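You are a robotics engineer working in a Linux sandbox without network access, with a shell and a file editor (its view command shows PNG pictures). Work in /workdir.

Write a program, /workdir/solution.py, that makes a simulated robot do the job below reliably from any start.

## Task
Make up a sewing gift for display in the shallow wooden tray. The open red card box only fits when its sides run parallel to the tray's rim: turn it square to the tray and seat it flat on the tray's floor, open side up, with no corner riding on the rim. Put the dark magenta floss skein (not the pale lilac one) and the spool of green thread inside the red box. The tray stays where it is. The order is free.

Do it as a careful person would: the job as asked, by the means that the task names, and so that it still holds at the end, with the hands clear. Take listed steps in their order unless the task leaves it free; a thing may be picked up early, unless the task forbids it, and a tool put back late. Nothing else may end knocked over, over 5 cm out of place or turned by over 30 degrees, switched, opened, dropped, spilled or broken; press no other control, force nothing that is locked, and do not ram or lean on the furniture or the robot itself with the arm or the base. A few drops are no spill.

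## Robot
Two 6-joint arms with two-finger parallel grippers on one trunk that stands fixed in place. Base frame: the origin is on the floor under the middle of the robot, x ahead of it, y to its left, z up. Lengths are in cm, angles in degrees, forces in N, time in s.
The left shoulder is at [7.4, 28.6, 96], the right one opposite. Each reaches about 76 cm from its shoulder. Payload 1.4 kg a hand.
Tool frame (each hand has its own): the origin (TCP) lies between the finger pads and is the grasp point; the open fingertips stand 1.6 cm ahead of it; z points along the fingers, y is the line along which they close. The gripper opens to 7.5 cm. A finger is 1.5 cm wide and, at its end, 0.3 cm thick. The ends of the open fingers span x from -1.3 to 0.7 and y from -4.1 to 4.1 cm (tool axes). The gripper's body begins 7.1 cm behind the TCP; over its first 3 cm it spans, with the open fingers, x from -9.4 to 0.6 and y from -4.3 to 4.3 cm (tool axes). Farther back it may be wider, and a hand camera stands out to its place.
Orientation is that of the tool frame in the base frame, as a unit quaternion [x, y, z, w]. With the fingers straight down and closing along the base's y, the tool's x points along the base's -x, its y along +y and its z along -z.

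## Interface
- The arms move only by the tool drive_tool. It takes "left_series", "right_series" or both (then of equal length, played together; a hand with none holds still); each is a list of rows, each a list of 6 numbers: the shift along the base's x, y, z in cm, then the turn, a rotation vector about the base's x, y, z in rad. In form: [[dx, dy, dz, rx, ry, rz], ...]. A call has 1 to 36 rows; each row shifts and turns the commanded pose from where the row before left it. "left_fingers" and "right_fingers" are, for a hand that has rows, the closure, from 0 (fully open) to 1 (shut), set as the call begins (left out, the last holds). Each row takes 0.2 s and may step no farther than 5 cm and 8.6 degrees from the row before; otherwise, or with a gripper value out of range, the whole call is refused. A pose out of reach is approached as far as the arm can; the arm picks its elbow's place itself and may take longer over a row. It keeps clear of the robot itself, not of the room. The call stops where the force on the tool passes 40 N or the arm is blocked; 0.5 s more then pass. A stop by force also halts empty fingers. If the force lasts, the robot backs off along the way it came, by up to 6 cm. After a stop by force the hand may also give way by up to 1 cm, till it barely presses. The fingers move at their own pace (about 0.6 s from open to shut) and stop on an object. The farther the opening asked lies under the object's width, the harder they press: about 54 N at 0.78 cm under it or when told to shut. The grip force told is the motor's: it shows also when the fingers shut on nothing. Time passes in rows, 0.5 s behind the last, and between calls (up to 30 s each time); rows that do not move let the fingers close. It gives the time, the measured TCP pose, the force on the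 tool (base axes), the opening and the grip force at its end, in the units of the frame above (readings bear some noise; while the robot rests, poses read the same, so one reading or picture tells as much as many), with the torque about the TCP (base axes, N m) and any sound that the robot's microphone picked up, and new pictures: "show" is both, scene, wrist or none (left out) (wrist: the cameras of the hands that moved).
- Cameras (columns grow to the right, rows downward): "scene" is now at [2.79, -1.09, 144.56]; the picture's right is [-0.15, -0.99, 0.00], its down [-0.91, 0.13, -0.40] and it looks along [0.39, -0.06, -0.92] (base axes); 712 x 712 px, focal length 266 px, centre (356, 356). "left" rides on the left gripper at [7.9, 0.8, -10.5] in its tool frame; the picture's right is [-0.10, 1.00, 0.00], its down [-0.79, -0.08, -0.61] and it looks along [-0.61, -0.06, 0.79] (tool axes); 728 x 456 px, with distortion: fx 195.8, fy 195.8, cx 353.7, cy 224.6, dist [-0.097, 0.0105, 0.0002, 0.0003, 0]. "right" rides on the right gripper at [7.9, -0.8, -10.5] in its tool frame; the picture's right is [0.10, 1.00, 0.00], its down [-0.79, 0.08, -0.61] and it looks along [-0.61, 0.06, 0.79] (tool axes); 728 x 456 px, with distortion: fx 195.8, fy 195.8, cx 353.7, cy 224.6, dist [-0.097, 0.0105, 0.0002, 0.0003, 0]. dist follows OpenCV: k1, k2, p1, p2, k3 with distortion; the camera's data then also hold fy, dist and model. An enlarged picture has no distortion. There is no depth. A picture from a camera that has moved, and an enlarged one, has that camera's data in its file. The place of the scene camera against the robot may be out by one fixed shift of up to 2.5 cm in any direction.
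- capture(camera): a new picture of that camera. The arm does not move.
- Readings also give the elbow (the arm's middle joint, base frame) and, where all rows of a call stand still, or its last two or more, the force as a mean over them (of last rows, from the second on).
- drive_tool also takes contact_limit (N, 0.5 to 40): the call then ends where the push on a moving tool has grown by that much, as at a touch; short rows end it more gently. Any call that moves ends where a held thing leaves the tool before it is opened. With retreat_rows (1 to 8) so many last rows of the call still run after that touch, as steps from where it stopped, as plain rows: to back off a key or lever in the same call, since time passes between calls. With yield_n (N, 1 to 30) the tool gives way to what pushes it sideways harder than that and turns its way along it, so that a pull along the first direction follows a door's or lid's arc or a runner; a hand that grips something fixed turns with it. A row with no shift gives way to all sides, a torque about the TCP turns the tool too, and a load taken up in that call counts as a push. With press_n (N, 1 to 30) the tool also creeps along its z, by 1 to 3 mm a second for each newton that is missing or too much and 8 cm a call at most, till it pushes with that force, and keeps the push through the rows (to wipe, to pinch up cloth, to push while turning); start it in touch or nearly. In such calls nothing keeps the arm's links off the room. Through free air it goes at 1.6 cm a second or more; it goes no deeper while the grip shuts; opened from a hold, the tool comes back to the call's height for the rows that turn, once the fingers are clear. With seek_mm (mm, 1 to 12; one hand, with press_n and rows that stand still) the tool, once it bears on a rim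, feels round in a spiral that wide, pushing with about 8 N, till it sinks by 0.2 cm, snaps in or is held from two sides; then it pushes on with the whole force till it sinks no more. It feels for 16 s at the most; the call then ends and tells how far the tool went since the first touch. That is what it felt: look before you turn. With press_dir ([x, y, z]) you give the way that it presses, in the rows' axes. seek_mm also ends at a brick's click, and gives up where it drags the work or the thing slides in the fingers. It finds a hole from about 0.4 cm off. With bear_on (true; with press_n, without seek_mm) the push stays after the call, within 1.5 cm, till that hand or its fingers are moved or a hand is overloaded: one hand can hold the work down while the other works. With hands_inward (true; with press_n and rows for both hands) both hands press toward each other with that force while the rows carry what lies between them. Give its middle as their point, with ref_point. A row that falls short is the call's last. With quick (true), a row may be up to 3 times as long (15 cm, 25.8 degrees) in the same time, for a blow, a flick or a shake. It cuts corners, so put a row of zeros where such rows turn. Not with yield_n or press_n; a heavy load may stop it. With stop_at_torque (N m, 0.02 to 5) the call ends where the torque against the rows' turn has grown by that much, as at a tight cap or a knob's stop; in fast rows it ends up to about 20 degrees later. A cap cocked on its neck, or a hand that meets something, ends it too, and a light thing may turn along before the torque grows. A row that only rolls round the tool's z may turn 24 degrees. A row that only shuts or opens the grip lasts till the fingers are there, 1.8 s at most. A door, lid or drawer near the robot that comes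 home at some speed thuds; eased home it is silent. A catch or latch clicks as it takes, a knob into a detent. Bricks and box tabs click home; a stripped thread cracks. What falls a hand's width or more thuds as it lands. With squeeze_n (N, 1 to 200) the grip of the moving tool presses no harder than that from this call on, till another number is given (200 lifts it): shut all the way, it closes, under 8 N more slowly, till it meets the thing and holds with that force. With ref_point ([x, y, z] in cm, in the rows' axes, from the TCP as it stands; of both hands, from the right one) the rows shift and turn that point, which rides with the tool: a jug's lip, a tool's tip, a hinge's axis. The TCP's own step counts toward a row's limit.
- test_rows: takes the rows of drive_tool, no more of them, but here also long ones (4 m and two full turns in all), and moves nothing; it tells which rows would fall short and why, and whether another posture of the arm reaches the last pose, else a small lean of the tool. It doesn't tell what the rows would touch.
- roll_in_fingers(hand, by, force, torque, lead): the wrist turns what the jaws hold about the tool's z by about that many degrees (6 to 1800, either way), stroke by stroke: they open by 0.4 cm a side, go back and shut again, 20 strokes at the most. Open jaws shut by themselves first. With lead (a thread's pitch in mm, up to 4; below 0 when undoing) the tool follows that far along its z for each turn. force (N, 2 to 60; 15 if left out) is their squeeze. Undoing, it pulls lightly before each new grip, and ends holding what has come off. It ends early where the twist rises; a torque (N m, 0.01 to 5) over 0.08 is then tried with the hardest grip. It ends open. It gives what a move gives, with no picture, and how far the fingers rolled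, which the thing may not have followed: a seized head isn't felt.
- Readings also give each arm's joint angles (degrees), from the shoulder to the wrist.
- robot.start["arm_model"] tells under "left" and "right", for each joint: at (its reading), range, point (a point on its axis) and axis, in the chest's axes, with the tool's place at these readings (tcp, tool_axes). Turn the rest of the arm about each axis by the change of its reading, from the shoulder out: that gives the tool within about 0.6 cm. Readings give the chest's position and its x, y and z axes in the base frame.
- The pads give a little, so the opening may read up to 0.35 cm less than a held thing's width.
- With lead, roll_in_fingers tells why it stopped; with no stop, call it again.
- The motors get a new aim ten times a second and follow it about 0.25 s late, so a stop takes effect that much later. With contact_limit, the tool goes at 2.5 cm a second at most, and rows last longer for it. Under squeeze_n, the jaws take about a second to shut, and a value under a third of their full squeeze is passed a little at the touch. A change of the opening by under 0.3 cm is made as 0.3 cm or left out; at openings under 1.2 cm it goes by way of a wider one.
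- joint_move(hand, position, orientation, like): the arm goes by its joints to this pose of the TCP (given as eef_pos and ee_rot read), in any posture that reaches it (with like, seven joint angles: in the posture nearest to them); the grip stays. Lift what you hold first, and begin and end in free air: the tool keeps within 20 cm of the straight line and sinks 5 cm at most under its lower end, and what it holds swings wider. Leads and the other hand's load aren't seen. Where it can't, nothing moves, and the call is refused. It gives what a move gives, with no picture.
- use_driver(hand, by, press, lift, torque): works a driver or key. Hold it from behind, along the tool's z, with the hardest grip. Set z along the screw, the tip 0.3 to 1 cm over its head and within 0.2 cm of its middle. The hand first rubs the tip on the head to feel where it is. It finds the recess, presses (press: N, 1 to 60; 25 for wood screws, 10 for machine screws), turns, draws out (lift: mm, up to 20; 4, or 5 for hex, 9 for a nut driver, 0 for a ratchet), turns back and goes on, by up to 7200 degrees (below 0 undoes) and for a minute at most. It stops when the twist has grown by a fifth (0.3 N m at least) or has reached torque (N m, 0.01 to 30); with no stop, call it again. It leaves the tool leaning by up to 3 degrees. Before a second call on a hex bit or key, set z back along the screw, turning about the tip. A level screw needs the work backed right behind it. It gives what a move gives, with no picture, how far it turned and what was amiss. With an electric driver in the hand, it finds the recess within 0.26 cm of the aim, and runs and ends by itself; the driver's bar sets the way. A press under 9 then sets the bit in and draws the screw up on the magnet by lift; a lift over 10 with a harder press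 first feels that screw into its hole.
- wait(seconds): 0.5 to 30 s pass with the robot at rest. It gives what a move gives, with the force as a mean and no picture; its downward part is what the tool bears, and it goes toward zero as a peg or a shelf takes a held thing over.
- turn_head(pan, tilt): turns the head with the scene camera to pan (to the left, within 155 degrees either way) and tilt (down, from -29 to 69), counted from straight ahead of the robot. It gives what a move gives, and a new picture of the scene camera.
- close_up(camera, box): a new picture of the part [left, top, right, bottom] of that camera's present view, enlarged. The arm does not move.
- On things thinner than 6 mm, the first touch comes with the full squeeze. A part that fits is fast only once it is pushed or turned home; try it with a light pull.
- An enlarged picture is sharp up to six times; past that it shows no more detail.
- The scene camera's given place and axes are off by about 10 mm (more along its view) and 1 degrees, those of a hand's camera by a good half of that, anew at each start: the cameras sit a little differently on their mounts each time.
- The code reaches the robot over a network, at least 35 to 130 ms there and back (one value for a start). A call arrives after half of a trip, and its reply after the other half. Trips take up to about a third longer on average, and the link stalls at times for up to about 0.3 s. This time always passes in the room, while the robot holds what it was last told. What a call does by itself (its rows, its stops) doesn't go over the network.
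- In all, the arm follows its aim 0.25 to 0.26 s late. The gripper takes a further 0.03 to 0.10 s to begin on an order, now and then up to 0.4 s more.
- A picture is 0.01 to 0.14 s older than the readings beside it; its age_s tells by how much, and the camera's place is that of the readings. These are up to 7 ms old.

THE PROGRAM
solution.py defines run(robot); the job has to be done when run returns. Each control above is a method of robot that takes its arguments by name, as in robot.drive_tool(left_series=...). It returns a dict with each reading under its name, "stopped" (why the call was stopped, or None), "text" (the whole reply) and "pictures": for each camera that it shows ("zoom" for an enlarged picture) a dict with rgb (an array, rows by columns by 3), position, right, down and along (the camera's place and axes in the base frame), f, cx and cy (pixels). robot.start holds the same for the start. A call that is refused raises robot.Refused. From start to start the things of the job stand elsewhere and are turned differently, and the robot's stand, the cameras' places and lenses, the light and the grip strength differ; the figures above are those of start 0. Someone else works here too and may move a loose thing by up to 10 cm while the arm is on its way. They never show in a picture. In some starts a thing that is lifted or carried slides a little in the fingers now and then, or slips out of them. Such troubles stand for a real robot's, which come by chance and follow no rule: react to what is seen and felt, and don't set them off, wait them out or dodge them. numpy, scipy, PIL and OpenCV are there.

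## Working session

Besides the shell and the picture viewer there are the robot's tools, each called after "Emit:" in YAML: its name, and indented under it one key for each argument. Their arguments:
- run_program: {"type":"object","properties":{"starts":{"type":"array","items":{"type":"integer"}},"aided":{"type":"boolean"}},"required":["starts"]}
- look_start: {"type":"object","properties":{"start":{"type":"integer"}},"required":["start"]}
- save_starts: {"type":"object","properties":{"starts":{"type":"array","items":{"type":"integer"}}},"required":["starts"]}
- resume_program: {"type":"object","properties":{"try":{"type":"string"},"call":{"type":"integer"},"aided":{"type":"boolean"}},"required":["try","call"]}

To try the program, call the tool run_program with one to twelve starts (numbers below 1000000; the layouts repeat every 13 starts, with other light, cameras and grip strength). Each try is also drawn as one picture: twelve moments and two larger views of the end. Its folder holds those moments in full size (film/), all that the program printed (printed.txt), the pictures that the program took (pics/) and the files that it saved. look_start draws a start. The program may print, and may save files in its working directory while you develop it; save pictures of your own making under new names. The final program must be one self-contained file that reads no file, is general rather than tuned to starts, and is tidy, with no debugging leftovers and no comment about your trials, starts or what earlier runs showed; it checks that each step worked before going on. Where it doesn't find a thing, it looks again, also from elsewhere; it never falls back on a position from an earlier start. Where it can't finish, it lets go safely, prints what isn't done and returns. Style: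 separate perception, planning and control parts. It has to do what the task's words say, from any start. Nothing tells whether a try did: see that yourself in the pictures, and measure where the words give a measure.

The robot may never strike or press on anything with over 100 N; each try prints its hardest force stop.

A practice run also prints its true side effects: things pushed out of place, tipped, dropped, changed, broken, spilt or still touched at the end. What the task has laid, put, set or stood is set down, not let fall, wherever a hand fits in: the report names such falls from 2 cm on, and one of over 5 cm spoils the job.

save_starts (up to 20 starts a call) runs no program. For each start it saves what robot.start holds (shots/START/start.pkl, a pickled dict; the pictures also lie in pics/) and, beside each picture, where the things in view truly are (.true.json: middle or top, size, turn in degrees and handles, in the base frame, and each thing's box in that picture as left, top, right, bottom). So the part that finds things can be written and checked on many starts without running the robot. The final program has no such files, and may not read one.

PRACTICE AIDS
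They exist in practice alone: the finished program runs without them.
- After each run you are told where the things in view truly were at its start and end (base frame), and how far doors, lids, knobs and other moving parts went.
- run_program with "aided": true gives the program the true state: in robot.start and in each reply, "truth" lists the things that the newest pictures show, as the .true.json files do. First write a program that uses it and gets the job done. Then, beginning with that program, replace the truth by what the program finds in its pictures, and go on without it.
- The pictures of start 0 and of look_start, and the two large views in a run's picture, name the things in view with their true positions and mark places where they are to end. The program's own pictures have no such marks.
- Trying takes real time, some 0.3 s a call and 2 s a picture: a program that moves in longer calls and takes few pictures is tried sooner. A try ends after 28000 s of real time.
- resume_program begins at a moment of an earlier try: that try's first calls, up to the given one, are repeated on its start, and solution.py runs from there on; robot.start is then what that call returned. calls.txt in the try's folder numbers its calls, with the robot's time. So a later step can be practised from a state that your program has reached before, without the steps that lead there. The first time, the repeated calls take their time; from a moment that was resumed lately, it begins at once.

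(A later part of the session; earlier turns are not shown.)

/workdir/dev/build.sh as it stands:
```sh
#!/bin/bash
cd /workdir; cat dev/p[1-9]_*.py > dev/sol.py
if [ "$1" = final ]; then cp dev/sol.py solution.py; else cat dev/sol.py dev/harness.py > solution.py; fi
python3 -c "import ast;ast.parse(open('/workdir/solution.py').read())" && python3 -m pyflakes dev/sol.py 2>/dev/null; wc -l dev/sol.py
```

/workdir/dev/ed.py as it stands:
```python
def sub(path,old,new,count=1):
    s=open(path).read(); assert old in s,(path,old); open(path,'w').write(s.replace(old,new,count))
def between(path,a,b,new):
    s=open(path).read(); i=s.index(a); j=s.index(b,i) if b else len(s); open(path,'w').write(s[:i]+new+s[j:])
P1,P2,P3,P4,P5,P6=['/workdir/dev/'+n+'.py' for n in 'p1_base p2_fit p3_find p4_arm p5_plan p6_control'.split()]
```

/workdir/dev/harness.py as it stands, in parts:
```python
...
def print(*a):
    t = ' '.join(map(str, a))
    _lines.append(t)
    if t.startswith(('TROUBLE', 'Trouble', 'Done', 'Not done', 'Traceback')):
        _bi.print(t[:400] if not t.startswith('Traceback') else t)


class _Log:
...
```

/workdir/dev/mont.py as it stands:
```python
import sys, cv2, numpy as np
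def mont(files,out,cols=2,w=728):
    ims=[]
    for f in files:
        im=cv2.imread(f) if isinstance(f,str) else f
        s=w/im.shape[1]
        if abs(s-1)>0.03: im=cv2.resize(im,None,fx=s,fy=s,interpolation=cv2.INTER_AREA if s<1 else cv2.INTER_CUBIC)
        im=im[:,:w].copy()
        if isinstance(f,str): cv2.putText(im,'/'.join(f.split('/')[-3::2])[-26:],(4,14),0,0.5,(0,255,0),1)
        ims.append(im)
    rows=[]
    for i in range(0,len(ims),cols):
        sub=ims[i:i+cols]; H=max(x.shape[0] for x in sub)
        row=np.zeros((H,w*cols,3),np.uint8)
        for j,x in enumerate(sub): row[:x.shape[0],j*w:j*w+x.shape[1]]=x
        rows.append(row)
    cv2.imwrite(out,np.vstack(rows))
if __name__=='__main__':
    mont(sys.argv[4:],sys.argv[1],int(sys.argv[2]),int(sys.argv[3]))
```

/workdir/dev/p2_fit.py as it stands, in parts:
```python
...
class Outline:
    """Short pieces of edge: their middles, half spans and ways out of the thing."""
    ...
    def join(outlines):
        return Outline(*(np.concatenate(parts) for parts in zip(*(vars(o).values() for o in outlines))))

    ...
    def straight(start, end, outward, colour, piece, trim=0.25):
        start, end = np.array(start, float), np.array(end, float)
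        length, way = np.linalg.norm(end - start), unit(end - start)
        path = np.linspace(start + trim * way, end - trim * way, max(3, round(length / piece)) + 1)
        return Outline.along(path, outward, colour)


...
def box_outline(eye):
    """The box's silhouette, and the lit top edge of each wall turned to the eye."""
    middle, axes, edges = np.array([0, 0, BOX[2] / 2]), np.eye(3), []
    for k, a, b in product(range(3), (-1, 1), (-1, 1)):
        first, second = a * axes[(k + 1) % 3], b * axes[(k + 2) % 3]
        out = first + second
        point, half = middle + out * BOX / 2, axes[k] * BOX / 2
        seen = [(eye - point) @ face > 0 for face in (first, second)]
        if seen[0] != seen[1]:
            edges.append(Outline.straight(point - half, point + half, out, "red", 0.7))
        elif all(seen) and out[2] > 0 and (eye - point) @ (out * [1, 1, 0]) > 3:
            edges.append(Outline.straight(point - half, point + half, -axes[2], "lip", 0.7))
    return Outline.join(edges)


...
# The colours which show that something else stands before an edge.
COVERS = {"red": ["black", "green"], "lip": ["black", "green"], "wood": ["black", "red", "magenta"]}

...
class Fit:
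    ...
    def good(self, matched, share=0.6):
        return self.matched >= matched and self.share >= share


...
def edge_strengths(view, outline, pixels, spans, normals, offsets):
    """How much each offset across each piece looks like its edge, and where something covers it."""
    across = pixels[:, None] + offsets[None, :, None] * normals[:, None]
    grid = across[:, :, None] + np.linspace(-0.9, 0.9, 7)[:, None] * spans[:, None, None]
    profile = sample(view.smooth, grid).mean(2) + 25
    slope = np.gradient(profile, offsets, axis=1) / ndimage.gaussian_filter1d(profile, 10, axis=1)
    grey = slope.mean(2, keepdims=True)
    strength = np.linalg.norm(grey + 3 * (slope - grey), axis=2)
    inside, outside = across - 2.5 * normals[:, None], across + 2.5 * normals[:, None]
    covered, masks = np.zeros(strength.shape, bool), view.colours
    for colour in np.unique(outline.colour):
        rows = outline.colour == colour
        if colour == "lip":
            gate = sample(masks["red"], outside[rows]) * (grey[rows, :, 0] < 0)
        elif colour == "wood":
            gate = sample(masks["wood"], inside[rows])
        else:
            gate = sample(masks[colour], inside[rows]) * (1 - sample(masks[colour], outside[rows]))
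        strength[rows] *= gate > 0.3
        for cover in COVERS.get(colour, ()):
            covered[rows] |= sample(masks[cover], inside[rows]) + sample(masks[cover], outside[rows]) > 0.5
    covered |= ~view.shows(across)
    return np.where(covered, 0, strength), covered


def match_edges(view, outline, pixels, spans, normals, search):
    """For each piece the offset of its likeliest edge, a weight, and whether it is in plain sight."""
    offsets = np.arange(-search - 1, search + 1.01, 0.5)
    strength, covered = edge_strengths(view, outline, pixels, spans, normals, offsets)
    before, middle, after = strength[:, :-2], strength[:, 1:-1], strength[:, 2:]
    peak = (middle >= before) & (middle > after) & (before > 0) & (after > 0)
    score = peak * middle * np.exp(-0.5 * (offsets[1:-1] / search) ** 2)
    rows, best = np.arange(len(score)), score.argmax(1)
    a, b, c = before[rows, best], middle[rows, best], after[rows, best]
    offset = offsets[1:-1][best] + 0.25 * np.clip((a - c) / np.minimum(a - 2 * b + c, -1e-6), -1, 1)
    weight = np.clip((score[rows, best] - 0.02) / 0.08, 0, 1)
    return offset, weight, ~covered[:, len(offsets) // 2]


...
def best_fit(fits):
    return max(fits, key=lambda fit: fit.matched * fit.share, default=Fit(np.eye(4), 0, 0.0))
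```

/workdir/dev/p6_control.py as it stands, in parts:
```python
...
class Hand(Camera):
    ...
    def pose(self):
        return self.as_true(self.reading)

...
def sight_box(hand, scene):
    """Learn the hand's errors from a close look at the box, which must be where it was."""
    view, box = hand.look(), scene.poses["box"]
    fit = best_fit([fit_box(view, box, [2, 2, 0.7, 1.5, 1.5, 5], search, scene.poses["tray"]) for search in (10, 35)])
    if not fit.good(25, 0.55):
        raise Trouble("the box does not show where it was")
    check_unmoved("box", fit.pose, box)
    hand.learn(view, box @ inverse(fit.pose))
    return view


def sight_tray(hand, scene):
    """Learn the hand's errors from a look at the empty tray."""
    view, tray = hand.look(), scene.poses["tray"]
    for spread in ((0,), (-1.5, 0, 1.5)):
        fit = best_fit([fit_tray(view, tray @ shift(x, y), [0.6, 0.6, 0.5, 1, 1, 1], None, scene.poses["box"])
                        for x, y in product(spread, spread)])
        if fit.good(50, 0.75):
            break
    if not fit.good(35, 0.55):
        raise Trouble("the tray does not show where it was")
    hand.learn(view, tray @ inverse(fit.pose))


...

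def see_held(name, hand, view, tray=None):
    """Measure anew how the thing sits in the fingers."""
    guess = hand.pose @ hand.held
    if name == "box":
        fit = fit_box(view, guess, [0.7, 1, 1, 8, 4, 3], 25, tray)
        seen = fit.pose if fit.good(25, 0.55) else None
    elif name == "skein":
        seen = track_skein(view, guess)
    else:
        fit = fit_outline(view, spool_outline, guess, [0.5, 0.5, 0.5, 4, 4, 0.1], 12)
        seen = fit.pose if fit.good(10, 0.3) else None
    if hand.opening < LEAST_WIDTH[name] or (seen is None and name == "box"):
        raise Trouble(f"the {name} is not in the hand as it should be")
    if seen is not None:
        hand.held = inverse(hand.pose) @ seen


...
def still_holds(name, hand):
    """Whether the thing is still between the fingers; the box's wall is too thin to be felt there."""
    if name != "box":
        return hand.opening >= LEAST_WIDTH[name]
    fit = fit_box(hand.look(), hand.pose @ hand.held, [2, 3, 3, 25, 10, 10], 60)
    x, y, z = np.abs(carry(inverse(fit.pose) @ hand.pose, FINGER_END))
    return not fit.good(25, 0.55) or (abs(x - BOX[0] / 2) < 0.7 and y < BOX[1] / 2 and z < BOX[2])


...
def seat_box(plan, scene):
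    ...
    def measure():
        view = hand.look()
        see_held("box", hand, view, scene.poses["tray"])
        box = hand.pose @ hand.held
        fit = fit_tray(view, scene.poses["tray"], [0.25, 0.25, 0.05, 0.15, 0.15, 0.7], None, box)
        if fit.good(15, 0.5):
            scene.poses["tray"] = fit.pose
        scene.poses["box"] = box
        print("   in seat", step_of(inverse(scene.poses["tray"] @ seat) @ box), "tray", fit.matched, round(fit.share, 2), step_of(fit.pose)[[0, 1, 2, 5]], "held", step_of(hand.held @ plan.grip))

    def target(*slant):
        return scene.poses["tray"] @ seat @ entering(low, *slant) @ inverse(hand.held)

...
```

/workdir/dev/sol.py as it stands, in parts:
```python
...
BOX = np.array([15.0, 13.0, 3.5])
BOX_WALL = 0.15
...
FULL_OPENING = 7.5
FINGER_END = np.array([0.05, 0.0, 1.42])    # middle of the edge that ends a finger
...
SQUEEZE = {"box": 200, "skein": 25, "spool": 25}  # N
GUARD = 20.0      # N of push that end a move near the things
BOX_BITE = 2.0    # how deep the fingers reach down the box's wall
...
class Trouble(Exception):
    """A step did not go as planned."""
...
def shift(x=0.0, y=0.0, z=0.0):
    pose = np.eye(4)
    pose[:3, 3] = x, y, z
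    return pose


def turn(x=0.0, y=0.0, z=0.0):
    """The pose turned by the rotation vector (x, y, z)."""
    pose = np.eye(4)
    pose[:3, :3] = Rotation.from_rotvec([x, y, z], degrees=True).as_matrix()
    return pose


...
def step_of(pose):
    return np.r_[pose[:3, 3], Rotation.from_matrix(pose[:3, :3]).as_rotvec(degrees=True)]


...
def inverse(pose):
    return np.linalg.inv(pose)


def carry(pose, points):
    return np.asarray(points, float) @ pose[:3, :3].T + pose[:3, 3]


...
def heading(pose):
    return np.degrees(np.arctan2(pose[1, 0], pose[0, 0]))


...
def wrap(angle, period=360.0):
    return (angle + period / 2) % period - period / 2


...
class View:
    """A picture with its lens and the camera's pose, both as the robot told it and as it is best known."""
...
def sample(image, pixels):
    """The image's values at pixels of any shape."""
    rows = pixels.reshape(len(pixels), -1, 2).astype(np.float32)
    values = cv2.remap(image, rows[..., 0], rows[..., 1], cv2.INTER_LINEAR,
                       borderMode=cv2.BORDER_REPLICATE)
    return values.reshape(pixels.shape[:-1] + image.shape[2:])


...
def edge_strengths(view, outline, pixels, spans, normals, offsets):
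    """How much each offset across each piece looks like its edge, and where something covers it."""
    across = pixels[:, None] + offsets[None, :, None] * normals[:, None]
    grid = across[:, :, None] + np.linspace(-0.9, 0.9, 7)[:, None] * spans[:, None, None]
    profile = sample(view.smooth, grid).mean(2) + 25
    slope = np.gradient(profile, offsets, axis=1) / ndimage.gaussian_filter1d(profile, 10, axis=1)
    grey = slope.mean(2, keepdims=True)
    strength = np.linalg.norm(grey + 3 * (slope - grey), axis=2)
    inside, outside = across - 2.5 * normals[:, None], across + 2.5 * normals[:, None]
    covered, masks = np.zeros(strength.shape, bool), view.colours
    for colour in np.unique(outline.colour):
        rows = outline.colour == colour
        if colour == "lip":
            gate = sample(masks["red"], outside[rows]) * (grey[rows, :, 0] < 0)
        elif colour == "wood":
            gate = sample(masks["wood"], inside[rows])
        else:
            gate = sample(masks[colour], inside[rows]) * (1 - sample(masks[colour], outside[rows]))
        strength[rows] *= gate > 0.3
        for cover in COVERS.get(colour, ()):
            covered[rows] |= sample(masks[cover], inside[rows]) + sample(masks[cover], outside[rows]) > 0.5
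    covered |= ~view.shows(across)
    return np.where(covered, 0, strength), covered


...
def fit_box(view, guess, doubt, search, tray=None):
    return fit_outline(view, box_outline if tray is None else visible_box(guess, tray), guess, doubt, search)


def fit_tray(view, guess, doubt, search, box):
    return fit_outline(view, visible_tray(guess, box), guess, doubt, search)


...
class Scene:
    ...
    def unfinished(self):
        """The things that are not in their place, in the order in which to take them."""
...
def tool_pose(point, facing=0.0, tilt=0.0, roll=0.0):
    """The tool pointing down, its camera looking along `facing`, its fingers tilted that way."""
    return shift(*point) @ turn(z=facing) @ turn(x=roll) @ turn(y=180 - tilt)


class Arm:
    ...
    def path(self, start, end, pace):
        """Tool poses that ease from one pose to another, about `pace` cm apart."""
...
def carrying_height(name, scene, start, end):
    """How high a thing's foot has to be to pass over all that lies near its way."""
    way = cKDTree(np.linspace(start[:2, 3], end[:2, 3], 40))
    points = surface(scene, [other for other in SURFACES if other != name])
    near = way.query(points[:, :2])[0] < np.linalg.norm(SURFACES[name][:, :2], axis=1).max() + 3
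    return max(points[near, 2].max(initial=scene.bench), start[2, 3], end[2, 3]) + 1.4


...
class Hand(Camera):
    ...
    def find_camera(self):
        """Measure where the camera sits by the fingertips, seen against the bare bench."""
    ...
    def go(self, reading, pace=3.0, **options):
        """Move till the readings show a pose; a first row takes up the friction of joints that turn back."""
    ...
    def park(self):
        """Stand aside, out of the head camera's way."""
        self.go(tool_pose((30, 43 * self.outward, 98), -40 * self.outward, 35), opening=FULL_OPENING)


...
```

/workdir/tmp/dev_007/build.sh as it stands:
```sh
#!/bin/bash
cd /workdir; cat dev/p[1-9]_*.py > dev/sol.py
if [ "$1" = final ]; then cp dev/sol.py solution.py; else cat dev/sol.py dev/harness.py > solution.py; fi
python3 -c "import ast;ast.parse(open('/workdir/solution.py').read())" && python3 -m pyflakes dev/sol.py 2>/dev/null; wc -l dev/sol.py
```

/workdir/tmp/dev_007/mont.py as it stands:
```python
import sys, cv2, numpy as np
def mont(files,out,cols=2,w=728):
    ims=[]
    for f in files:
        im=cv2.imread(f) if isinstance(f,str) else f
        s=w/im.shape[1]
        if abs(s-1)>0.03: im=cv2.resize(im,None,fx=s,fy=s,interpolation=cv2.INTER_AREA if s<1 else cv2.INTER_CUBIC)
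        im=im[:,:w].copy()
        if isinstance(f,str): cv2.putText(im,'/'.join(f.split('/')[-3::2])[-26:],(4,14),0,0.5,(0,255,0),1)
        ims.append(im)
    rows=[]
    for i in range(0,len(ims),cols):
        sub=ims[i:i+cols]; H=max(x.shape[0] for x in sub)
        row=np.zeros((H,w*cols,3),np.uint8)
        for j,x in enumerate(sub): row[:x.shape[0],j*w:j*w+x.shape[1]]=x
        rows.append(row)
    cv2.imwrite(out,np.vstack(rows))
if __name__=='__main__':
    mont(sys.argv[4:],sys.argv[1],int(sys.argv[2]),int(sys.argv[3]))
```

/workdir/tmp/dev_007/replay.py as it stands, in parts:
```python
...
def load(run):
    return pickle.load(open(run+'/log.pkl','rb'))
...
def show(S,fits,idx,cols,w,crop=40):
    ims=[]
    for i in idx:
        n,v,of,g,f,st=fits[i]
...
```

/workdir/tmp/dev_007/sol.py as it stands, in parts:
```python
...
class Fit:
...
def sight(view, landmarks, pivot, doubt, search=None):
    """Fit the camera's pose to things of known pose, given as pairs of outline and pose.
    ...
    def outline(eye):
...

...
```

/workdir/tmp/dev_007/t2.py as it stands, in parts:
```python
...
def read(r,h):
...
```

```bash
cd /workdir; cat > dev/t20.py <<'E'
# refit the box dataset with the present code and compare
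import sys,collections; sys.path.insert(0,'/workdir/dev')
from replay import *
import sol as S
D=[d for f in sys.argv[1:] for d in pickle.load(open(f,'rb')) if d['kind']=='box']
res=collections.defaultdict(list)
for d in D:
    v=S.View({**d['pic'],'rgb':cv2.imdecode(d['pic']['rgb'],1)}); v.pose=d['pose']
    f=S.fit_box(v,d['guess'],d['doubt'],d['search'],d['other'])
    ch=S.step_of(S.inverse(d['fit'][0])@f.pose)
    res[d['caller'],d['up'],d['search']].append((f.matched,f.share,d['fit'][1],d['fit'][2]))
    if np.linalg.norm(ch[:3])>0.12 or f.share<0.68: print(d['run'][9:],d['n'],d['caller'],d['up'],d['search'],'%d/%.2f -> %d/%.2f'%(*d['fit'][1:],f.matched,f.share),'change',ch,'from guess',S.step_of(S.inverse(d['guess'])@f.pose)[:3])
for k,v in res.items(): print(k,len(v),np.mean(v,0))
E
PYTHONPATH=dev python3 - <<'E'
from ed import *
sub(P2,'''            gate = sample(masks["red"], outside[rows]) * (grey[rows, :, 0] < 0)
''','''            gate = sample(masks["red"], outside[rows])
            strength[rows] *= np.where(grey[rows, :, 0] < 0, 1, 0.5 * sample(masks["red"], inside[rows]))
''')
E
dev/build.sh; time python3 dev/t20.py tmp/setA.pkl tmp/setB.pkl
```

```text
1545 dev/sol.py
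start1 26 sight_box take 35 111/1.00 -> 102/0.92 change [-0.02  0.07  0.14  1.69  0.41 -0.13] from guess [-0.27  0.01  0.32]
start1 30 sight_box take 10 101/0.98 -> 92/0.89 change [-0.02  0.09  0.1   1.06  0.28 -0.22] from guess [0.05 0.2  0.09]
start1 30 sight_box take 35 101/0.98 -> 93/0.90 change [-0.02  0.09  0.1   1.06  0.28 -0.22] from guess [0.05 0.2  0.09]
start1 33 see_held bring 25 88/0.96 -> 82/0.91 change [-0.05  0.12  0.14  1.11  0.56 -0.48] from guess [-0.15  0.03  0.09]
start1 54 see_held measure 25 67/0.96 -> 57/0.81 change [ 0.   -0.15 -0.09 -0.02 -0.79 -0.23] from guess [-0.04 -0.16 -0.1 ]
start2 30 sight_box take 10 0/0.00 -> 0/0.00 change [-0.  0.  0. -0.  0. -0.] from guess [ 0.  0. -0.]
start2 30 sight_box take 35 32/0.40 -> 25/0.25 change [-0.44  1.66  0.22 -1.75  0.45 -6.4 ] from guess [ 4.04 -5.04  0.32]
start2 48 sight_box take 10 101/0.92 -> 102/0.92 change [-0.05  0.11  0.16  1.44  0.54 -0.31] from guess [-0.18 -0.04 -0.23]
start2 48 sight_box take 35 102/0.93 -> 102/0.92 change [-0.05  0.11  0.16  1.45  0.56 -0.3 ] from guess [-0.18 -0.04 -0.23]
start5 26 sight_box take 10 93/0.84 -> 100/0.91 change [-0.06  0.1   0.14  1.33  0.54 -0.24] from guess [-0.03 -0.12  0.23]
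start5 26 sight_box take 35 92/0.83 -> 100/0.92 change [-0.05  0.1   0.13  1.31  0.59 -0.27] from guess [-0.02 -0.13  0.23]
start5 122 sight_box put_in_box 35 51/0.50 -> 70/0.74 change [-1.29 -0.19 -0.29 -1.97 -1.51  1.19] from guess [ 0.29 -0.07 -0.15]
start5 154 sight_box put_in_box 35 45/0.53 -> 58/0.72 change [ 0.05  0.12  0.07 -0.19 -0.43  0.15] from guess [0.05 0.08 0.06]
start6 29 sight_box take 10 3/0.03 -> 7/0.07 change [ 0.    0.    0.   -0.   -0.    0.03] from guess [0.   0.17 0.01]
start6 29 sight_box take 35 21/0.20 -> 23/0.22 change [ 0.    0.03  0.    0.03  0.03 -0.06] from guess [-1.99  0.41  0.07]
start8 31 sight_box take 35 80/0.80 -> 83/0.88 change [ 0.29 -0.06  0.07 -0.06  0.62  0.44] from guess [0.21 0.01 0.13]
start10 29 sight_box take 10 2/0.02 -> 3/0.03 change [ 0.6  -0.14  0.13 -0.02 -0.13 -0.94] from guess [0.49 0.2  0.08]
start11 30 sight_box take 10 7/0.07 -> 3/0.03 change [ 0.    0.53  0.08 -0.51 -0.43  2.28] from guess [-0.   -0.35 -0.61]
start11 30 sight_box take 35 32/0.30 -> 29/0.28 change [ 0.7  -0.01  0.01 -0.02 -0.03  0.01] from guess [-3.16 -2.33  0.02]
('sight_box', 'take', 10) 38 [84.61  0.84 83.71  0.83]
('sight_box', 'take', 35) 38 [89.03  0.88 88.61  0.87]
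('see_held', 'bring', 25) 10 [83.5   0.95 81.3   0.92]
('see_held', 'measure', 25) 70 [69.01  0.93 69.16  0.94]
('sight_box', 'put_in_box', 10) 41 [65.24  0.9  64.34  0.87]
('sight_box', 'put_in_box', 35) 41 [65.1   0.9  64.17  0.87]
real	0m40.593s
user	0m38.677s
sys	0m1.320s
```

```bash
cd /workdir; PYTHONPATH=dev python3 - <<'E'
from ed import *
sub(P2,'''        if colour == "lip":
            gate = sample(masks["red"], outside[rows])
            strength[rows] *= np.where(grey[rows, :, 0] < 0, 1, 0.5 * sample(masks["red"], inside[rows]))
''','''        if colour == "lip":
            gate = sample(masks["red"], outside[rows]) * (grey[rows, :, 0] < 0)
        elif colour == "brink":
            gate = sample(masks["red"], inside[rows]) * (grey[rows, :, 0] > 0)
''')
sub(P2,'''            edges.append(Outline.straight(point - half, point + half, -axes[2], "lip", 0.7))
''','''            for line, colour in ((point, "lip"), (point - BOX_WALL * out * [1, 1, 0], "brink")):
                edges.append(Outline.straight(line - half, line + half, -axes[2], colour, 0.7))
''')
sub(P2,'''    return offset, weight, ~covered[:, len(offsets) // 2]''','''    return offset, weight, ~covered[:, len(offsets) // 2] & (outline.colour != "brink")''')
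sub(P2,'"lip": ["black", "green"],','"lip": ["black", "green"], "brink": ["black", "green"],')
E
dev/build.sh; time python3 dev/t20.py tmp/setA.pkl tmp/setB.pkl
```

```text
1547 dev/sol.py
start2 30 sight_box take 10 0/0.00 -> 0/0.00 change [-0.  0.  0. -0.  0. -0.] from guess [ 0.  0. -0.]
start2 30 sight_box take 35 32/0.40 -> 35/0.31 change [0.01 3.6  0.   1.54 0.08 0.75] from guess [ 4.46 -3.1   0.06]
start5 122 sight_box put_in_box 10 56/0.54 -> 71/0.64 change [ 0.01  0.    0.01  0.12 -0.01  0.  ] from guess [ 0.38 -0.06 -0.13]
start5 122 sight_box put_in_box 35 51/0.50 -> 71/0.64 change [-1.2  -0.17 -0.27 -1.94 -1.12  0.89] from guess [ 0.38 -0.06 -0.13]
start5 154 sight_box put_in_box 10 52/0.57 -> 69/0.68 change [-0.01  0.   -0.01 -0.3   0.37 -0.22] from guess [-0.05 -0.12 -0.07]
start5 154 sight_box put_in_box 35 45/0.53 -> 66/0.65 change [-0.04 -0.08 -0.05  0.11  0.41 -0.49] from guess [-0.04 -0.12 -0.07]
start6 29 sight_box take 10 3/0.03 -> 10/0.09 change [-0.   -0.05 -0.01  0.    0.08 -1.24] from guess [0.   0.12 0.  ]
start6 29 sight_box take 35 21/0.20 -> 27/0.24 change [ 0.01 -0.38  0.04  0.04  0.46 -0.13] from guess [-1.97  0.    0.11]
start6 69 see_held measure 25 40/0.70 -> 51/0.84 change [-0.16 -0.1   0.07 -0.03  0.08  0.18] from guess [-0.05 -0.11  0.09]
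start6 79 see_held measure 25 56/0.85 -> 66/0.90 change [-0.13 -0.07  0.03 -0.16 -0.21 -0.24] from guess [0.01 0.01 0.05]
start8 28 sight_box take 10 83/0.82 -> 107/0.89 change [ 0.16 -0.05  0.07 -0.3   0.4   0.2 ] from guess [0.07 0.02 0.09]
start8 28 sight_box take 35 85/0.82 -> 104/0.87 change [ 0.18 -0.05  0.08 -0.32  0.53  0.27] from guess [0.07 0.02 0.09]
start8 31 sight_box take 35 80/0.80 -> 103/0.91 change [ 0.29 -0.06  0.07 -0.14  0.6   0.39] from guess [0.21 0.01 0.13]
start10 29 sight_box take 10 2/0.02 -> 5/0.05 change [ 0.01 -0.32  0.03  0.03 -0.18 -2.66] from guess [-0.09  0.02 -0.02]
start10 29 sight_box take 35 108/0.94 -> 30/0.23 change [-1.34 -0.81  0.09  3.96 -3.09  2.26] from guess [4.3  2.21 0.13]
start11 30 sight_box take 10 7/0.07 -> 9/0.09 change [-0.31  0.58 -0.12 -0.83 -0.22  1.52] from guess [-0.31 -0.3  -0.81]
start11 30 sight_box take 35 32/0.30 -> 46/0.39 change [ 3.88 -0.07  0.03  0.01 -0.25 -0.56] from guess [ 0.02 -2.42  0.03]
('sight_box', 'take', 10) 38 [99.95  0.84 83.71  0.83]
('sight_box', 'take', 35) 38 [103.11   0.87  88.61   0.87]
('see_held', 'bring', 25) 10 [97.8   0.93 81.3   0.92]
('see_held', 'measure', 25) 70 [83.1   0.95 69.16  0.94]
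('sight_box', 'put_in_box', 10) 41 [75.17  0.9  64.34  0.87]
('sight_box', 'put_in_box', 35) 41 [75.15  0.9  64.17  0.87]
real	0m40.750s
user	0m39.287s
sys	0m1.375s
```

```bash
cd /workdir; cat > dev/t21.py <<'E'
import sys,collections; sys.path.insert(0,'/workdir/dev')
from replay import *
import sol as S
D=[d for f in sys.argv[1:] for d in pickle.load(open(f,'rb')) if d['caller']=='measure']
for d in D:
    v=S.View({**d['pic'],'rgb':cv2.imdecode(d['pic']['rgb'],1)}); v.pose=d['pose']
    T={t['name']:t for t in d['truth'] if 'centre' in t}
    fs=[S.fit_tray(v,d['guess'],db,None,d['other']) for db in ([0.25,0.25,0.05,0.15,0.15,0.7],[0.8,0.8,0.05,0.15,0.15,2])]
    s=''
    if 'floss tray' in T and 'red gift box' in T:
        tr,bx=T['floss tray'],T['red gift box']
        for f in fs:
            Tt=S.shift(*tr['centre'])@S.turn(z=S.heading(f.pose)+S.wrap(tr['yaw']-S.heading(f.pose),180))
            true=S.carry(S.inverse(Tt),bx['centre'])[:2]; got=S.carry(S.inverse(f.pose)@d['other'],[0,0,1.7])[:2]
            s+=' | %d/%.2f err %s'%(f.matched,f.share,got-true)
    ch=S.step_of(S.inverse(fs[0].pose)@fs[1].pose)
    if np.linalg.norm(ch[:2])>0.12 or fs[0].share<0.55: print(d['run'][9:],d['n'],s,'ch',ch[[0,1,5]])
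E
python3 dev/t21.py tmp/setA.pkl tmp/setB.pkl
```

```text
start4 35  | 27/0.36 err [0.12 1.51] | 51/0.74 err [ 0.15 -0.13] ch [-0.04  1.64  0.19]
start4 39  | 25/0.43 err [-0.22  1.34] | 36/0.73 err [-0.21 -0.19] ch [-0.01  1.53  0.39]
start4 43  | 34/0.53 err [-0.3   0.37] | 37/0.66 err [-0.29 -0.17] ch [-0.01  0.55  0.22]
start4 46  | 34/0.55 err [-0.33 -0.07] | 36/0.58 err [-0.32 -0.08] ch [-0.    0.01 -0.01]
start4 52  | 33/0.51 err [-0.37 -0.03] | 34/0.52 err [-0.37 -0.04] ch [-0.    0.01 -0.03]
```

```bash
cd /workdir; PYTHONPATH=dev python3 - <<'E'
from ed import *
sub(P2,'''    """The box's silhouette, and the lit top edge of each wall turned to the eye."""''',
'''    """The box's silhouette, and both sides of the lit top of each wall turned to the eye.

    The outer side, the lip, shows in most light; the inner one, the brink, only against shade.
    """''')
sub(P2,'COVERS = {"red": ["black", "green"], "lip": ["black", "green"], "brink": ["black", "green"], "wood": ["black", "red", "magenta"]}',
'COVERS = {"wood": ["black", "red", "magenta"], **dict.fromkeys(["red", "lip", "brink"], ["black", "green"])}')
sub(P2,'"""For each piece the offset of its likeliest edge, a weight, and whether it is in plain sight."""','"""For each piece the offset of its likeliest edge, a weight, and whether it ought to show."""')
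sub(P1,'''GUARD = 20.0 ''','''HEADROOM = {"box": 2.6, "skein": 1.6, "spool": 1.4}  # under a carried thing; a wide one dips as the wrist bends
GUARD = 20.0 ''')
sub(P5,'start[2, 3], end[2, 3]) + 1.4','start[2, 3], end[2, 3]) + HEADROOM[name]')
sub(P6,'''    if not fit.good(25, 0.55):
        raise Trouble("the box does not show where it was")''','''    if not fit.good(35, 0.5):
        raise Trouble("the box does not show where it was")''')
sub(P6,'if fit.good(50, 0.75):\n            break','if fit.good(50, 0.7):\n            break')
sub(P6,'''def see_held(name, hand, view, tray=None):
    """Measure anew how the thing sits in the fingers."""
    guess = hand.pose @ hand.held
    if name == "box":
        fit = fit_box(view, guess, [0.7, 1, 1, 8, 4, 3], 25, tray)
        seen = fit.pose if fit.good(25, 0.55) else None
''','''def pinches(hand, box):
    """Whether the fingers' ends are on an end wall of a box with this pose."""
    x, y, z = np.abs(carry(inverse(box) @ hand.pose, FINGER_END))
    return abs(x - BOX[0] / 2) < 0.7 and y < BOX[1] / 2 and z < BOX[2]


def see_held(name, hand, view, tray=None):
    """Measure anew how the thing sits in the fingers."""
    guess = hand.pose @ hand.held
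    if name == "box":
        fit = fit_box(view, guess, [0.7, 1, 1, 8, 4, 3], 25, tray)
        if not fit.good(40, 0.7):
            fit = best_fit([fit, fit_box(view, guess, [2, 3, 3, 25, 10, 10], 60, tray)])
        seen = fit.pose if fit.good(25, 0.55) and pinches(hand, fit.pose) else None
''')
sub(P6,'''    x, y, z = np.abs(carry(inverse(fit.pose) @ hand.pose, FINGER_END))
    return not fit.good(25, 0.55) or (abs(x - BOX[0] / 2) < 0.7 and y < BOX[1] / 2 and z < BOX[2])
''','''    return not fit.good(25, 0.55) or pinches(hand, fit.pose)
''')
between(P6,'''        fit = fit_tray(view, scene.poses["tray"], [0.25''','''    def target(*slant):''','''        fit = fit_tray(view, scene.poses["tray"], [0.7, 0.7, 0.05, 0.15, 0.15, 1.5], None, box)
        if fit.share < 0.3:
            raise Trouble("the tray does not show under the box")
        if fit.good(15, 0.5):
            scene.poses["tray"] = fit.pose
        scene.poses["box"] = box

''')
E
grep -n "def between" -A8 dev/ed.py; sed -n '/^def seat_box/,$p' dev/p6_control.py
```

```text
3:def between(path,a,b,new):
4-    s=open(path).read(); i=s.index(a); j=s.index(b,i) if b else len(s); open(path,'w').write(s[:i]+new+s[j:])
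5-P1,P2,P3,P4,P5,P6=['/workdir/dev/'+n+'.py' for n in 'p1_base p2_fit p3_find p4_arm p5_plan p6_control'.split()]
def seat_box(plan, scene):
    """Put one long edge of the box into the tray, slide it up to the rim and lower the other edge."""
    hand = plan.hand
    seat = inverse(scene.poses["tray"]) @ plan.goal @ shift(x=-0.3 * np.sign(plan.grip[0, 3]))
    low = np.sign((inverse(plan.goal) @ plan.stages[0])[1, 2])
    at_box, at_tray = hand.errors, None
    if not scene.within("tray", scene.poses["box"][:3, 3], 4.0):
        for pose in (vantage(hand, plan.goal[:3, 3]), *(raised(plan.goal @ plan.grip, HOVER + more) for more in (3, -1))):
            hand.move(pose)
            sight_tray(hand, scene)
        hand.move(raised(hand.pose, 4))
        at_tray, hand.errors = hand.errors, at_box
    take("box", plan, scene)
    bring("box", plan, scene, plan.goal @ shift(y=-low), at_tray)

    def measure():
        view = hand.look()
        see_held("box", hand, view, scene.poses["tray"])
        box = hand.pose @ hand.held
        fit = fit_tray(view, scene.poses["tray"], [0.7, 0.7, 0.05, 0.15, 0.15, 1.5], None, box)
        if fit.share < 0.3:
            raise Trouble("the tray does not show under the box")
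        if fit.good(15, 0.5):
            scene.poses["tray"] = fit.pose
        scene.poses["box"] = box

    def target(*slant):
        return scene.poses["tray"] @ seat @ entering(low, *slant) @ inverse(hand.held)

    for push in (0.0, 0.2, 0.4):
        for slant in ((TIPPING, 1.0, 2.8), (TIPPING, 0.8, 0.7), (TIPPING, 0.1, 0.7), (6, -push, 0.6), (3, 0.1 - push, 0.5)):
            measure()
            print("  aim", slant, step_of(entering(low, *slant)))
            hand.place(target(*slant), 0.12)
        measure()
        hand.touch_down(target(0, 0.1, 0))
        measure()
        if scene.seated(1.0):
            return let_go("box", hand)
        hand.place(raised(hand.pose, 2.5), 0.4)
    raise Trouble("the box does not go down into the tray")


def put_in_box(name, plan, scene):
    hand = plan.hand
    take(name, plan, scene)
    bring(name, plan, scene, plan.goal)
    for height in (BOX[2] + 0.7, 1.8):
        see_held(name, hand, sight_box(hand, scene))
        print("   held", step_of(hand.held @ plan.grip), "off", step_of(inverse(plan.goal) @ hand.pose @ hand.held))
        hand.place(raised(plan.goal, height) @ inverse(hand.held))
    hand.touch_down(plan.goal @ inverse(hand.held))
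    print("   down", step_of(inverse(plan.goal) @ hand.pose @ hand.held))
    let_go(name, hand)


def look_round(head, hands):
    """Survey the bench by the head, and look for what that misses from over the bench with each hand."""
    scene = head.survey() or head.survey()
    for hand, y in product(hands, (12, 38)):
        if scene and len(scene.poses) == len(SURFACES):
            break
        with suppress(Trouble):
            if scene:
                take_bearings(hand, scene)
            hand.move(tool_pose((44, y * hand.outward, 100), 0, 20))
            scene = scene or survey(hand.look(), hand.zoom)
            if scene:
                find_loose(hand.look(), scene)
        hand.park()
    return scene


def move_thing(name, scene, hands):
    """One go at taking a thing to its place; the hand ends empty and parked."""
    hand = plan_move(name, scene, hands).hand
    try:
        take_bearings(hand, scene)
        print(hand.name, "errors", hand.errors[0][:3, 3], step_of(hand.errors[1])[3:])
        plan = plan_move(name, scene, [hand])
        print("plan", name, plan.cost, step_of(plan.grip))
        if name == "box":
            seat_box(plan, scene)
        else:
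            put_in_box(name, plan, scene)
    finally:
        withdraw(name, hand, scene)


def run(robot):
    head, hands = Head(robot), [Hand(robot, side) for side in ("left", "right")]
    for hand in hands:
        hand.find_camera()
        print(hand.name, "camera", hand.camera_error[:3, 3])
        hand.park()
    goes = Counter()
    while True:
        scene = look_round(head, hands)
        if scene is None:
            print("Not done: the red box or the wooden tray was not found.")
            return
        print("scene", round(scene.bench, 2), {k: step_of(v) for k, v in scene.poses.items()}, scene.unfinished())
        unfinished = scene.unfinished()
        name = next((name for name in unfinished if name in scene.poses and goes[name] < GOES), None)
        if name is None:
            break
        goes[name] += 1
        try:
            move_thing(name, scene, hands)
        except Trouble as trouble:
            print(f"TROUBLE with the {name}: {trouble}.")
    for name in unfinished:
        print(f"Not done: {TASKS[name]}" + ("." if name in scene.poses else "; it was not found."))
    if not unfinished:
        print("Done: the box is seated in the tray, with the skein and the spool in it.")
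```

```bash
cd /workdir; PYTHONPATH=dev python3 - <<'E'
from ed import *
import re
s=open(P6).read()
s=re.sub(r'\n +print\("  aim".*','',s)
s=re.sub(r'\n +print\("   held".*','',s)
s=re.sub(r'\n +print\("   down".*','',s)
s=re.sub(r'\n +print\(hand.name, .*','',s)
s=re.sub(r'\n +print\("plan".*','',s)
s=re.sub(r'\n +print\("scene".*','',s)
s=s.replace('print(f"TROUBLE with the {name}: {trouble}.")','print(f"Trouble with the {name}: {trouble}. Looking again.")')
open(P6,'w').write(s)
sub(P6,'''        self.go(tool_pose((30, 43 * self.outward, 98), -40 * self.outward, 35), opening=FULL_OPENING)
''','''        with suppress(Trouble):
            self.go(tool_pose((30, 43 * self.outward, 98), -40 * self.outward, 35), opening=FULL_OPENING)
''')
sub(P6,'''        hand.find_camera()
''','''        with suppress(Trouble):
            hand.find_camera()
''')
h=open('dev/harness.py').read()
h=h.replace('''def run(robot):
    log = _Log(robot)
''','''def _after(name, tell):
    f = globals()[name]

    def g(*a, **k):
        r = f(*a, **k)
        try:
            print(tell(r, *a, **k))
        except Exception as e:
            print('   (%s: %r)' % (name, e))
        return r
    globals()[name] = g


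_after('look_round', lambda s, *a: 'scene %.2f %s %s' % (s.bench, ' '.join('%s%s' % (k, step_of(v)) for k, v in s.poses.items()), s.unfinished()))
_after('plan_move', lambda p, name, *a: 'plan %s %s %.1f %s' % (name, p.hand.name, p.cost, step_of(p.grip)))
_after('take_bearings', lambda r, h, s: 'errors %s %s %s cam %s' % (h.name, h.errors[0][:3, 3], step_of(h.errors[1])[3:], h.camera_error[:3, 3]))
_after('see_held', lambda r, name, h, *a: '   held %s %s at %s' % (name, step_of(h.held), step_of(h.pose @ h.held)))
_after('still_holds', lambda r, *a: '   still holds %s' % r)


def run(robot):
    log = _Log(robot)
''')
open('dev/harness.py','w').write(h)
E
dev/build.sh; python3 dev/t16.py 008 2>&1 | tail -30 | cut -c1-200
```

```text
1554 dev/sol.py
start12 111 [ 0.11 -0.21  0.5   0.    0.17 -0.18] ['spool'] [] 8/0.19 8/0.19 6/0.14 10/0.24 11/0.26 1.4s
start12 139 [ 0.11 -0.2   0.5   0.    0.16 -0.19] [] [] 7/0.17 11/0.26 4/0.10 10/0.24 10/0.24 1.3s
_start2 8 [-26.35  11.5   -0.     0.     0.   -60.38] ['box', 'skein', 'spool'] [] 117/0.91 163/0.99 163/0.99 163/0.99 36/0.86 6.6s
_start2 33 [-30.92   3.68  -0.03   0.     0.02 -58.46] ['box', 'skein', 'spool'] [] 118/0.92 151/0.99 151/0.99 151/0.99 37/0.88 1.6s
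_start2 84 [ 0.51 -0.02  0.5   0.    0.16  0.  ] ['skein', 'spool'] [] 68/0.89 101/0.94 101/0.94 101/0.94 35/0.83 1.1s
_start2 114 [ 0.51 -0.02  0.49  0.    0.19  0.  ] ['spool'] [] 65/0.86 99/0.95 99/0.95 99/0.95 35/0.83 1.2s
_start2 144 [ 0.5  -0.02  0.5   0.    0.13 -0.01] [] [] 9/0.21 10/0.24 8/0.19 9/0.21 8/0.19 2.5s
_start4 8 [ -8.71 -26.04   0.     0.     0.    39.43] ['box', 'skein', 'spool'] [] 107/0.88 152/0.99 152/0.99 152/0.99 38/0.90 7.3s
_start4 60 [ 0.74  0.11  0.43  0.    0.2  -0.61] ['skein', 'spool'] [] 69/0.93 121/0.95 122/0.96 121/0.95 38/0.90 1.0s
_start4 92 [ 0.5  -0.32  0.39  0.    0.19 -0.42] ['spool'] [] 71/0.96 113/0.92 112/0.91 113/0.92 37/0.88 1.0s
_start4 122 [ 0.5  -0.34  0.45  0.    0.23 -0.39] [] [] 9/0.21 9/0.21 7/0.17 8/0.19 11/0.26 1.7s
_start5 8 [-35.18   4.44   0.     0.     0.   -64.99] ['box', 'skein', 'spool'] [] 119/0.86 170/1.00 170/1.00 170/1.00 36/0.86 5.8s
_start5 59 [ 0.25  0.06  0.54  0.    0.2  -0.22] ['skein', 'spool'] [] 69/0.78 107/1.00 107/1.00 107/1.00 36/0.86 1.6s
_start5 72 [ 0.25  0.06  0.54  0.    0.2  -0.23] ['skein', 'spool'] [] 70/0.76 107/1.00 107/1.00 107/1.00 36/0.86 1.2s
_start5 102 [ 0.25  0.07  0.55  0.    0.2  -0.24] ['spool'] [] 68/0.74 105/1.00 105/1.00 105/1.00 36/0.86 1.2s
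_start5 132 [ 0.25  0.06  0.54  0.    0.2  -0.21] ['spool'] [] 67/0.75 105/1.00 105/1.00 105/1.00 37/0.88 1.2s
_start5 163 [ 0.25  0.05  0.54  0.    0.21 -0.21] [] [] 68/0.76 105/1.00 105/1.00 105/1.00 35/0.83 1.1s
_start6 8 [-26.1   24.51   0.     0.     0.   -38.58] [-26.08  24.42] -39.0 ['box', 'skein', 'spool'] [] 139/0.93 150/0.89 150/0.89 150/0.89 36/0.86 6.4s
_start6 32 [-20.66  28.64   0.02   0.     0.02 -37.3 ] [-20.64  28.52] -38.0 ['box', 'skein', 'spool'] [] 138/0.92 169/0.99 169/0.99 169/0.99 33/0.79 1.8s
_start6 83 [-0.81 -0.09  0.56  0.    0.07  0.31] [-0.88 -0.14] 0.0 ['skein', 'spool'] [] 70/0.95 148/1.00 148/1.00 148/1.00 36/0.86 1.8s
_start6 117 [-0.8   0.08  0.56  0.    0.07  0.92] [-0.86  0.  ] 1.0 ['spool'] [] 70/0.99 144/1.00 145/1.00 144/1.00 36/0.86 1.7s
_start6 150 [-0.8   0.09  0.56  0.    0.08  0.89] [-0.86  0.  ] 1.0 [] [] 5/0.12 7/0.17 6/0.14 4/0.10 3/0.07 2.0s
_start8 8 [-25.83   7.7   -0.     0.     0.    55.62] ['box', 'skein', 'spool'] [] 108/0.85 128/1.00 128/1.00 128/1.00 37/0.88 7.3s
_start8 65 [0.24 0.18 0.44 0.   0.11 0.18] ['skein', 'spool'] [] 72/0.94 103/0.99 103/0.99 103/0.99 37/0.88 1.0s
_start8 100 [-0.47  0.3   0.48  0.    0.13  0.12] ['spool'] [] 72/0.92 97/0.97 97/0.97 97/0.97 36/0.86 1.2s
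_start8 133 [-0.47  0.29  0.44  0.    0.09  0.13] [] [] 74/0.99 95/0.96 95/0.96 96/0.96 31/0.74 1.4s
_start9 8 [-16.52 -32.68  -0.     0.     0.    -8.55] ['box', 'skein', 'spool'] [] 120/0.90 167/0.99 167/0.99 167/0.99 38/0.90 7.4s
_start9 63 [ 0.28 -0.19  0.54  0.    0.04  0.01] ['skein', 'spool'] [] 58/0.95 157/0.95 156/0.96 157/0.95 39/0.93 1.7s
_start9 92 [ 0.74 -0.19  0.55  0.    0.04 -0.13] ['spool'] [] 58/0.95 159/0.95 155/0.95 158/0.95 38/0.90 1.5s
_start9 128 [ 0.74 -0.19  0.55  0.    0.06 -0.11] ['spool'] ['spool'] 50/0.96 62/0.95 150/0.96 147/0.95 150/0.96 1.4s
```

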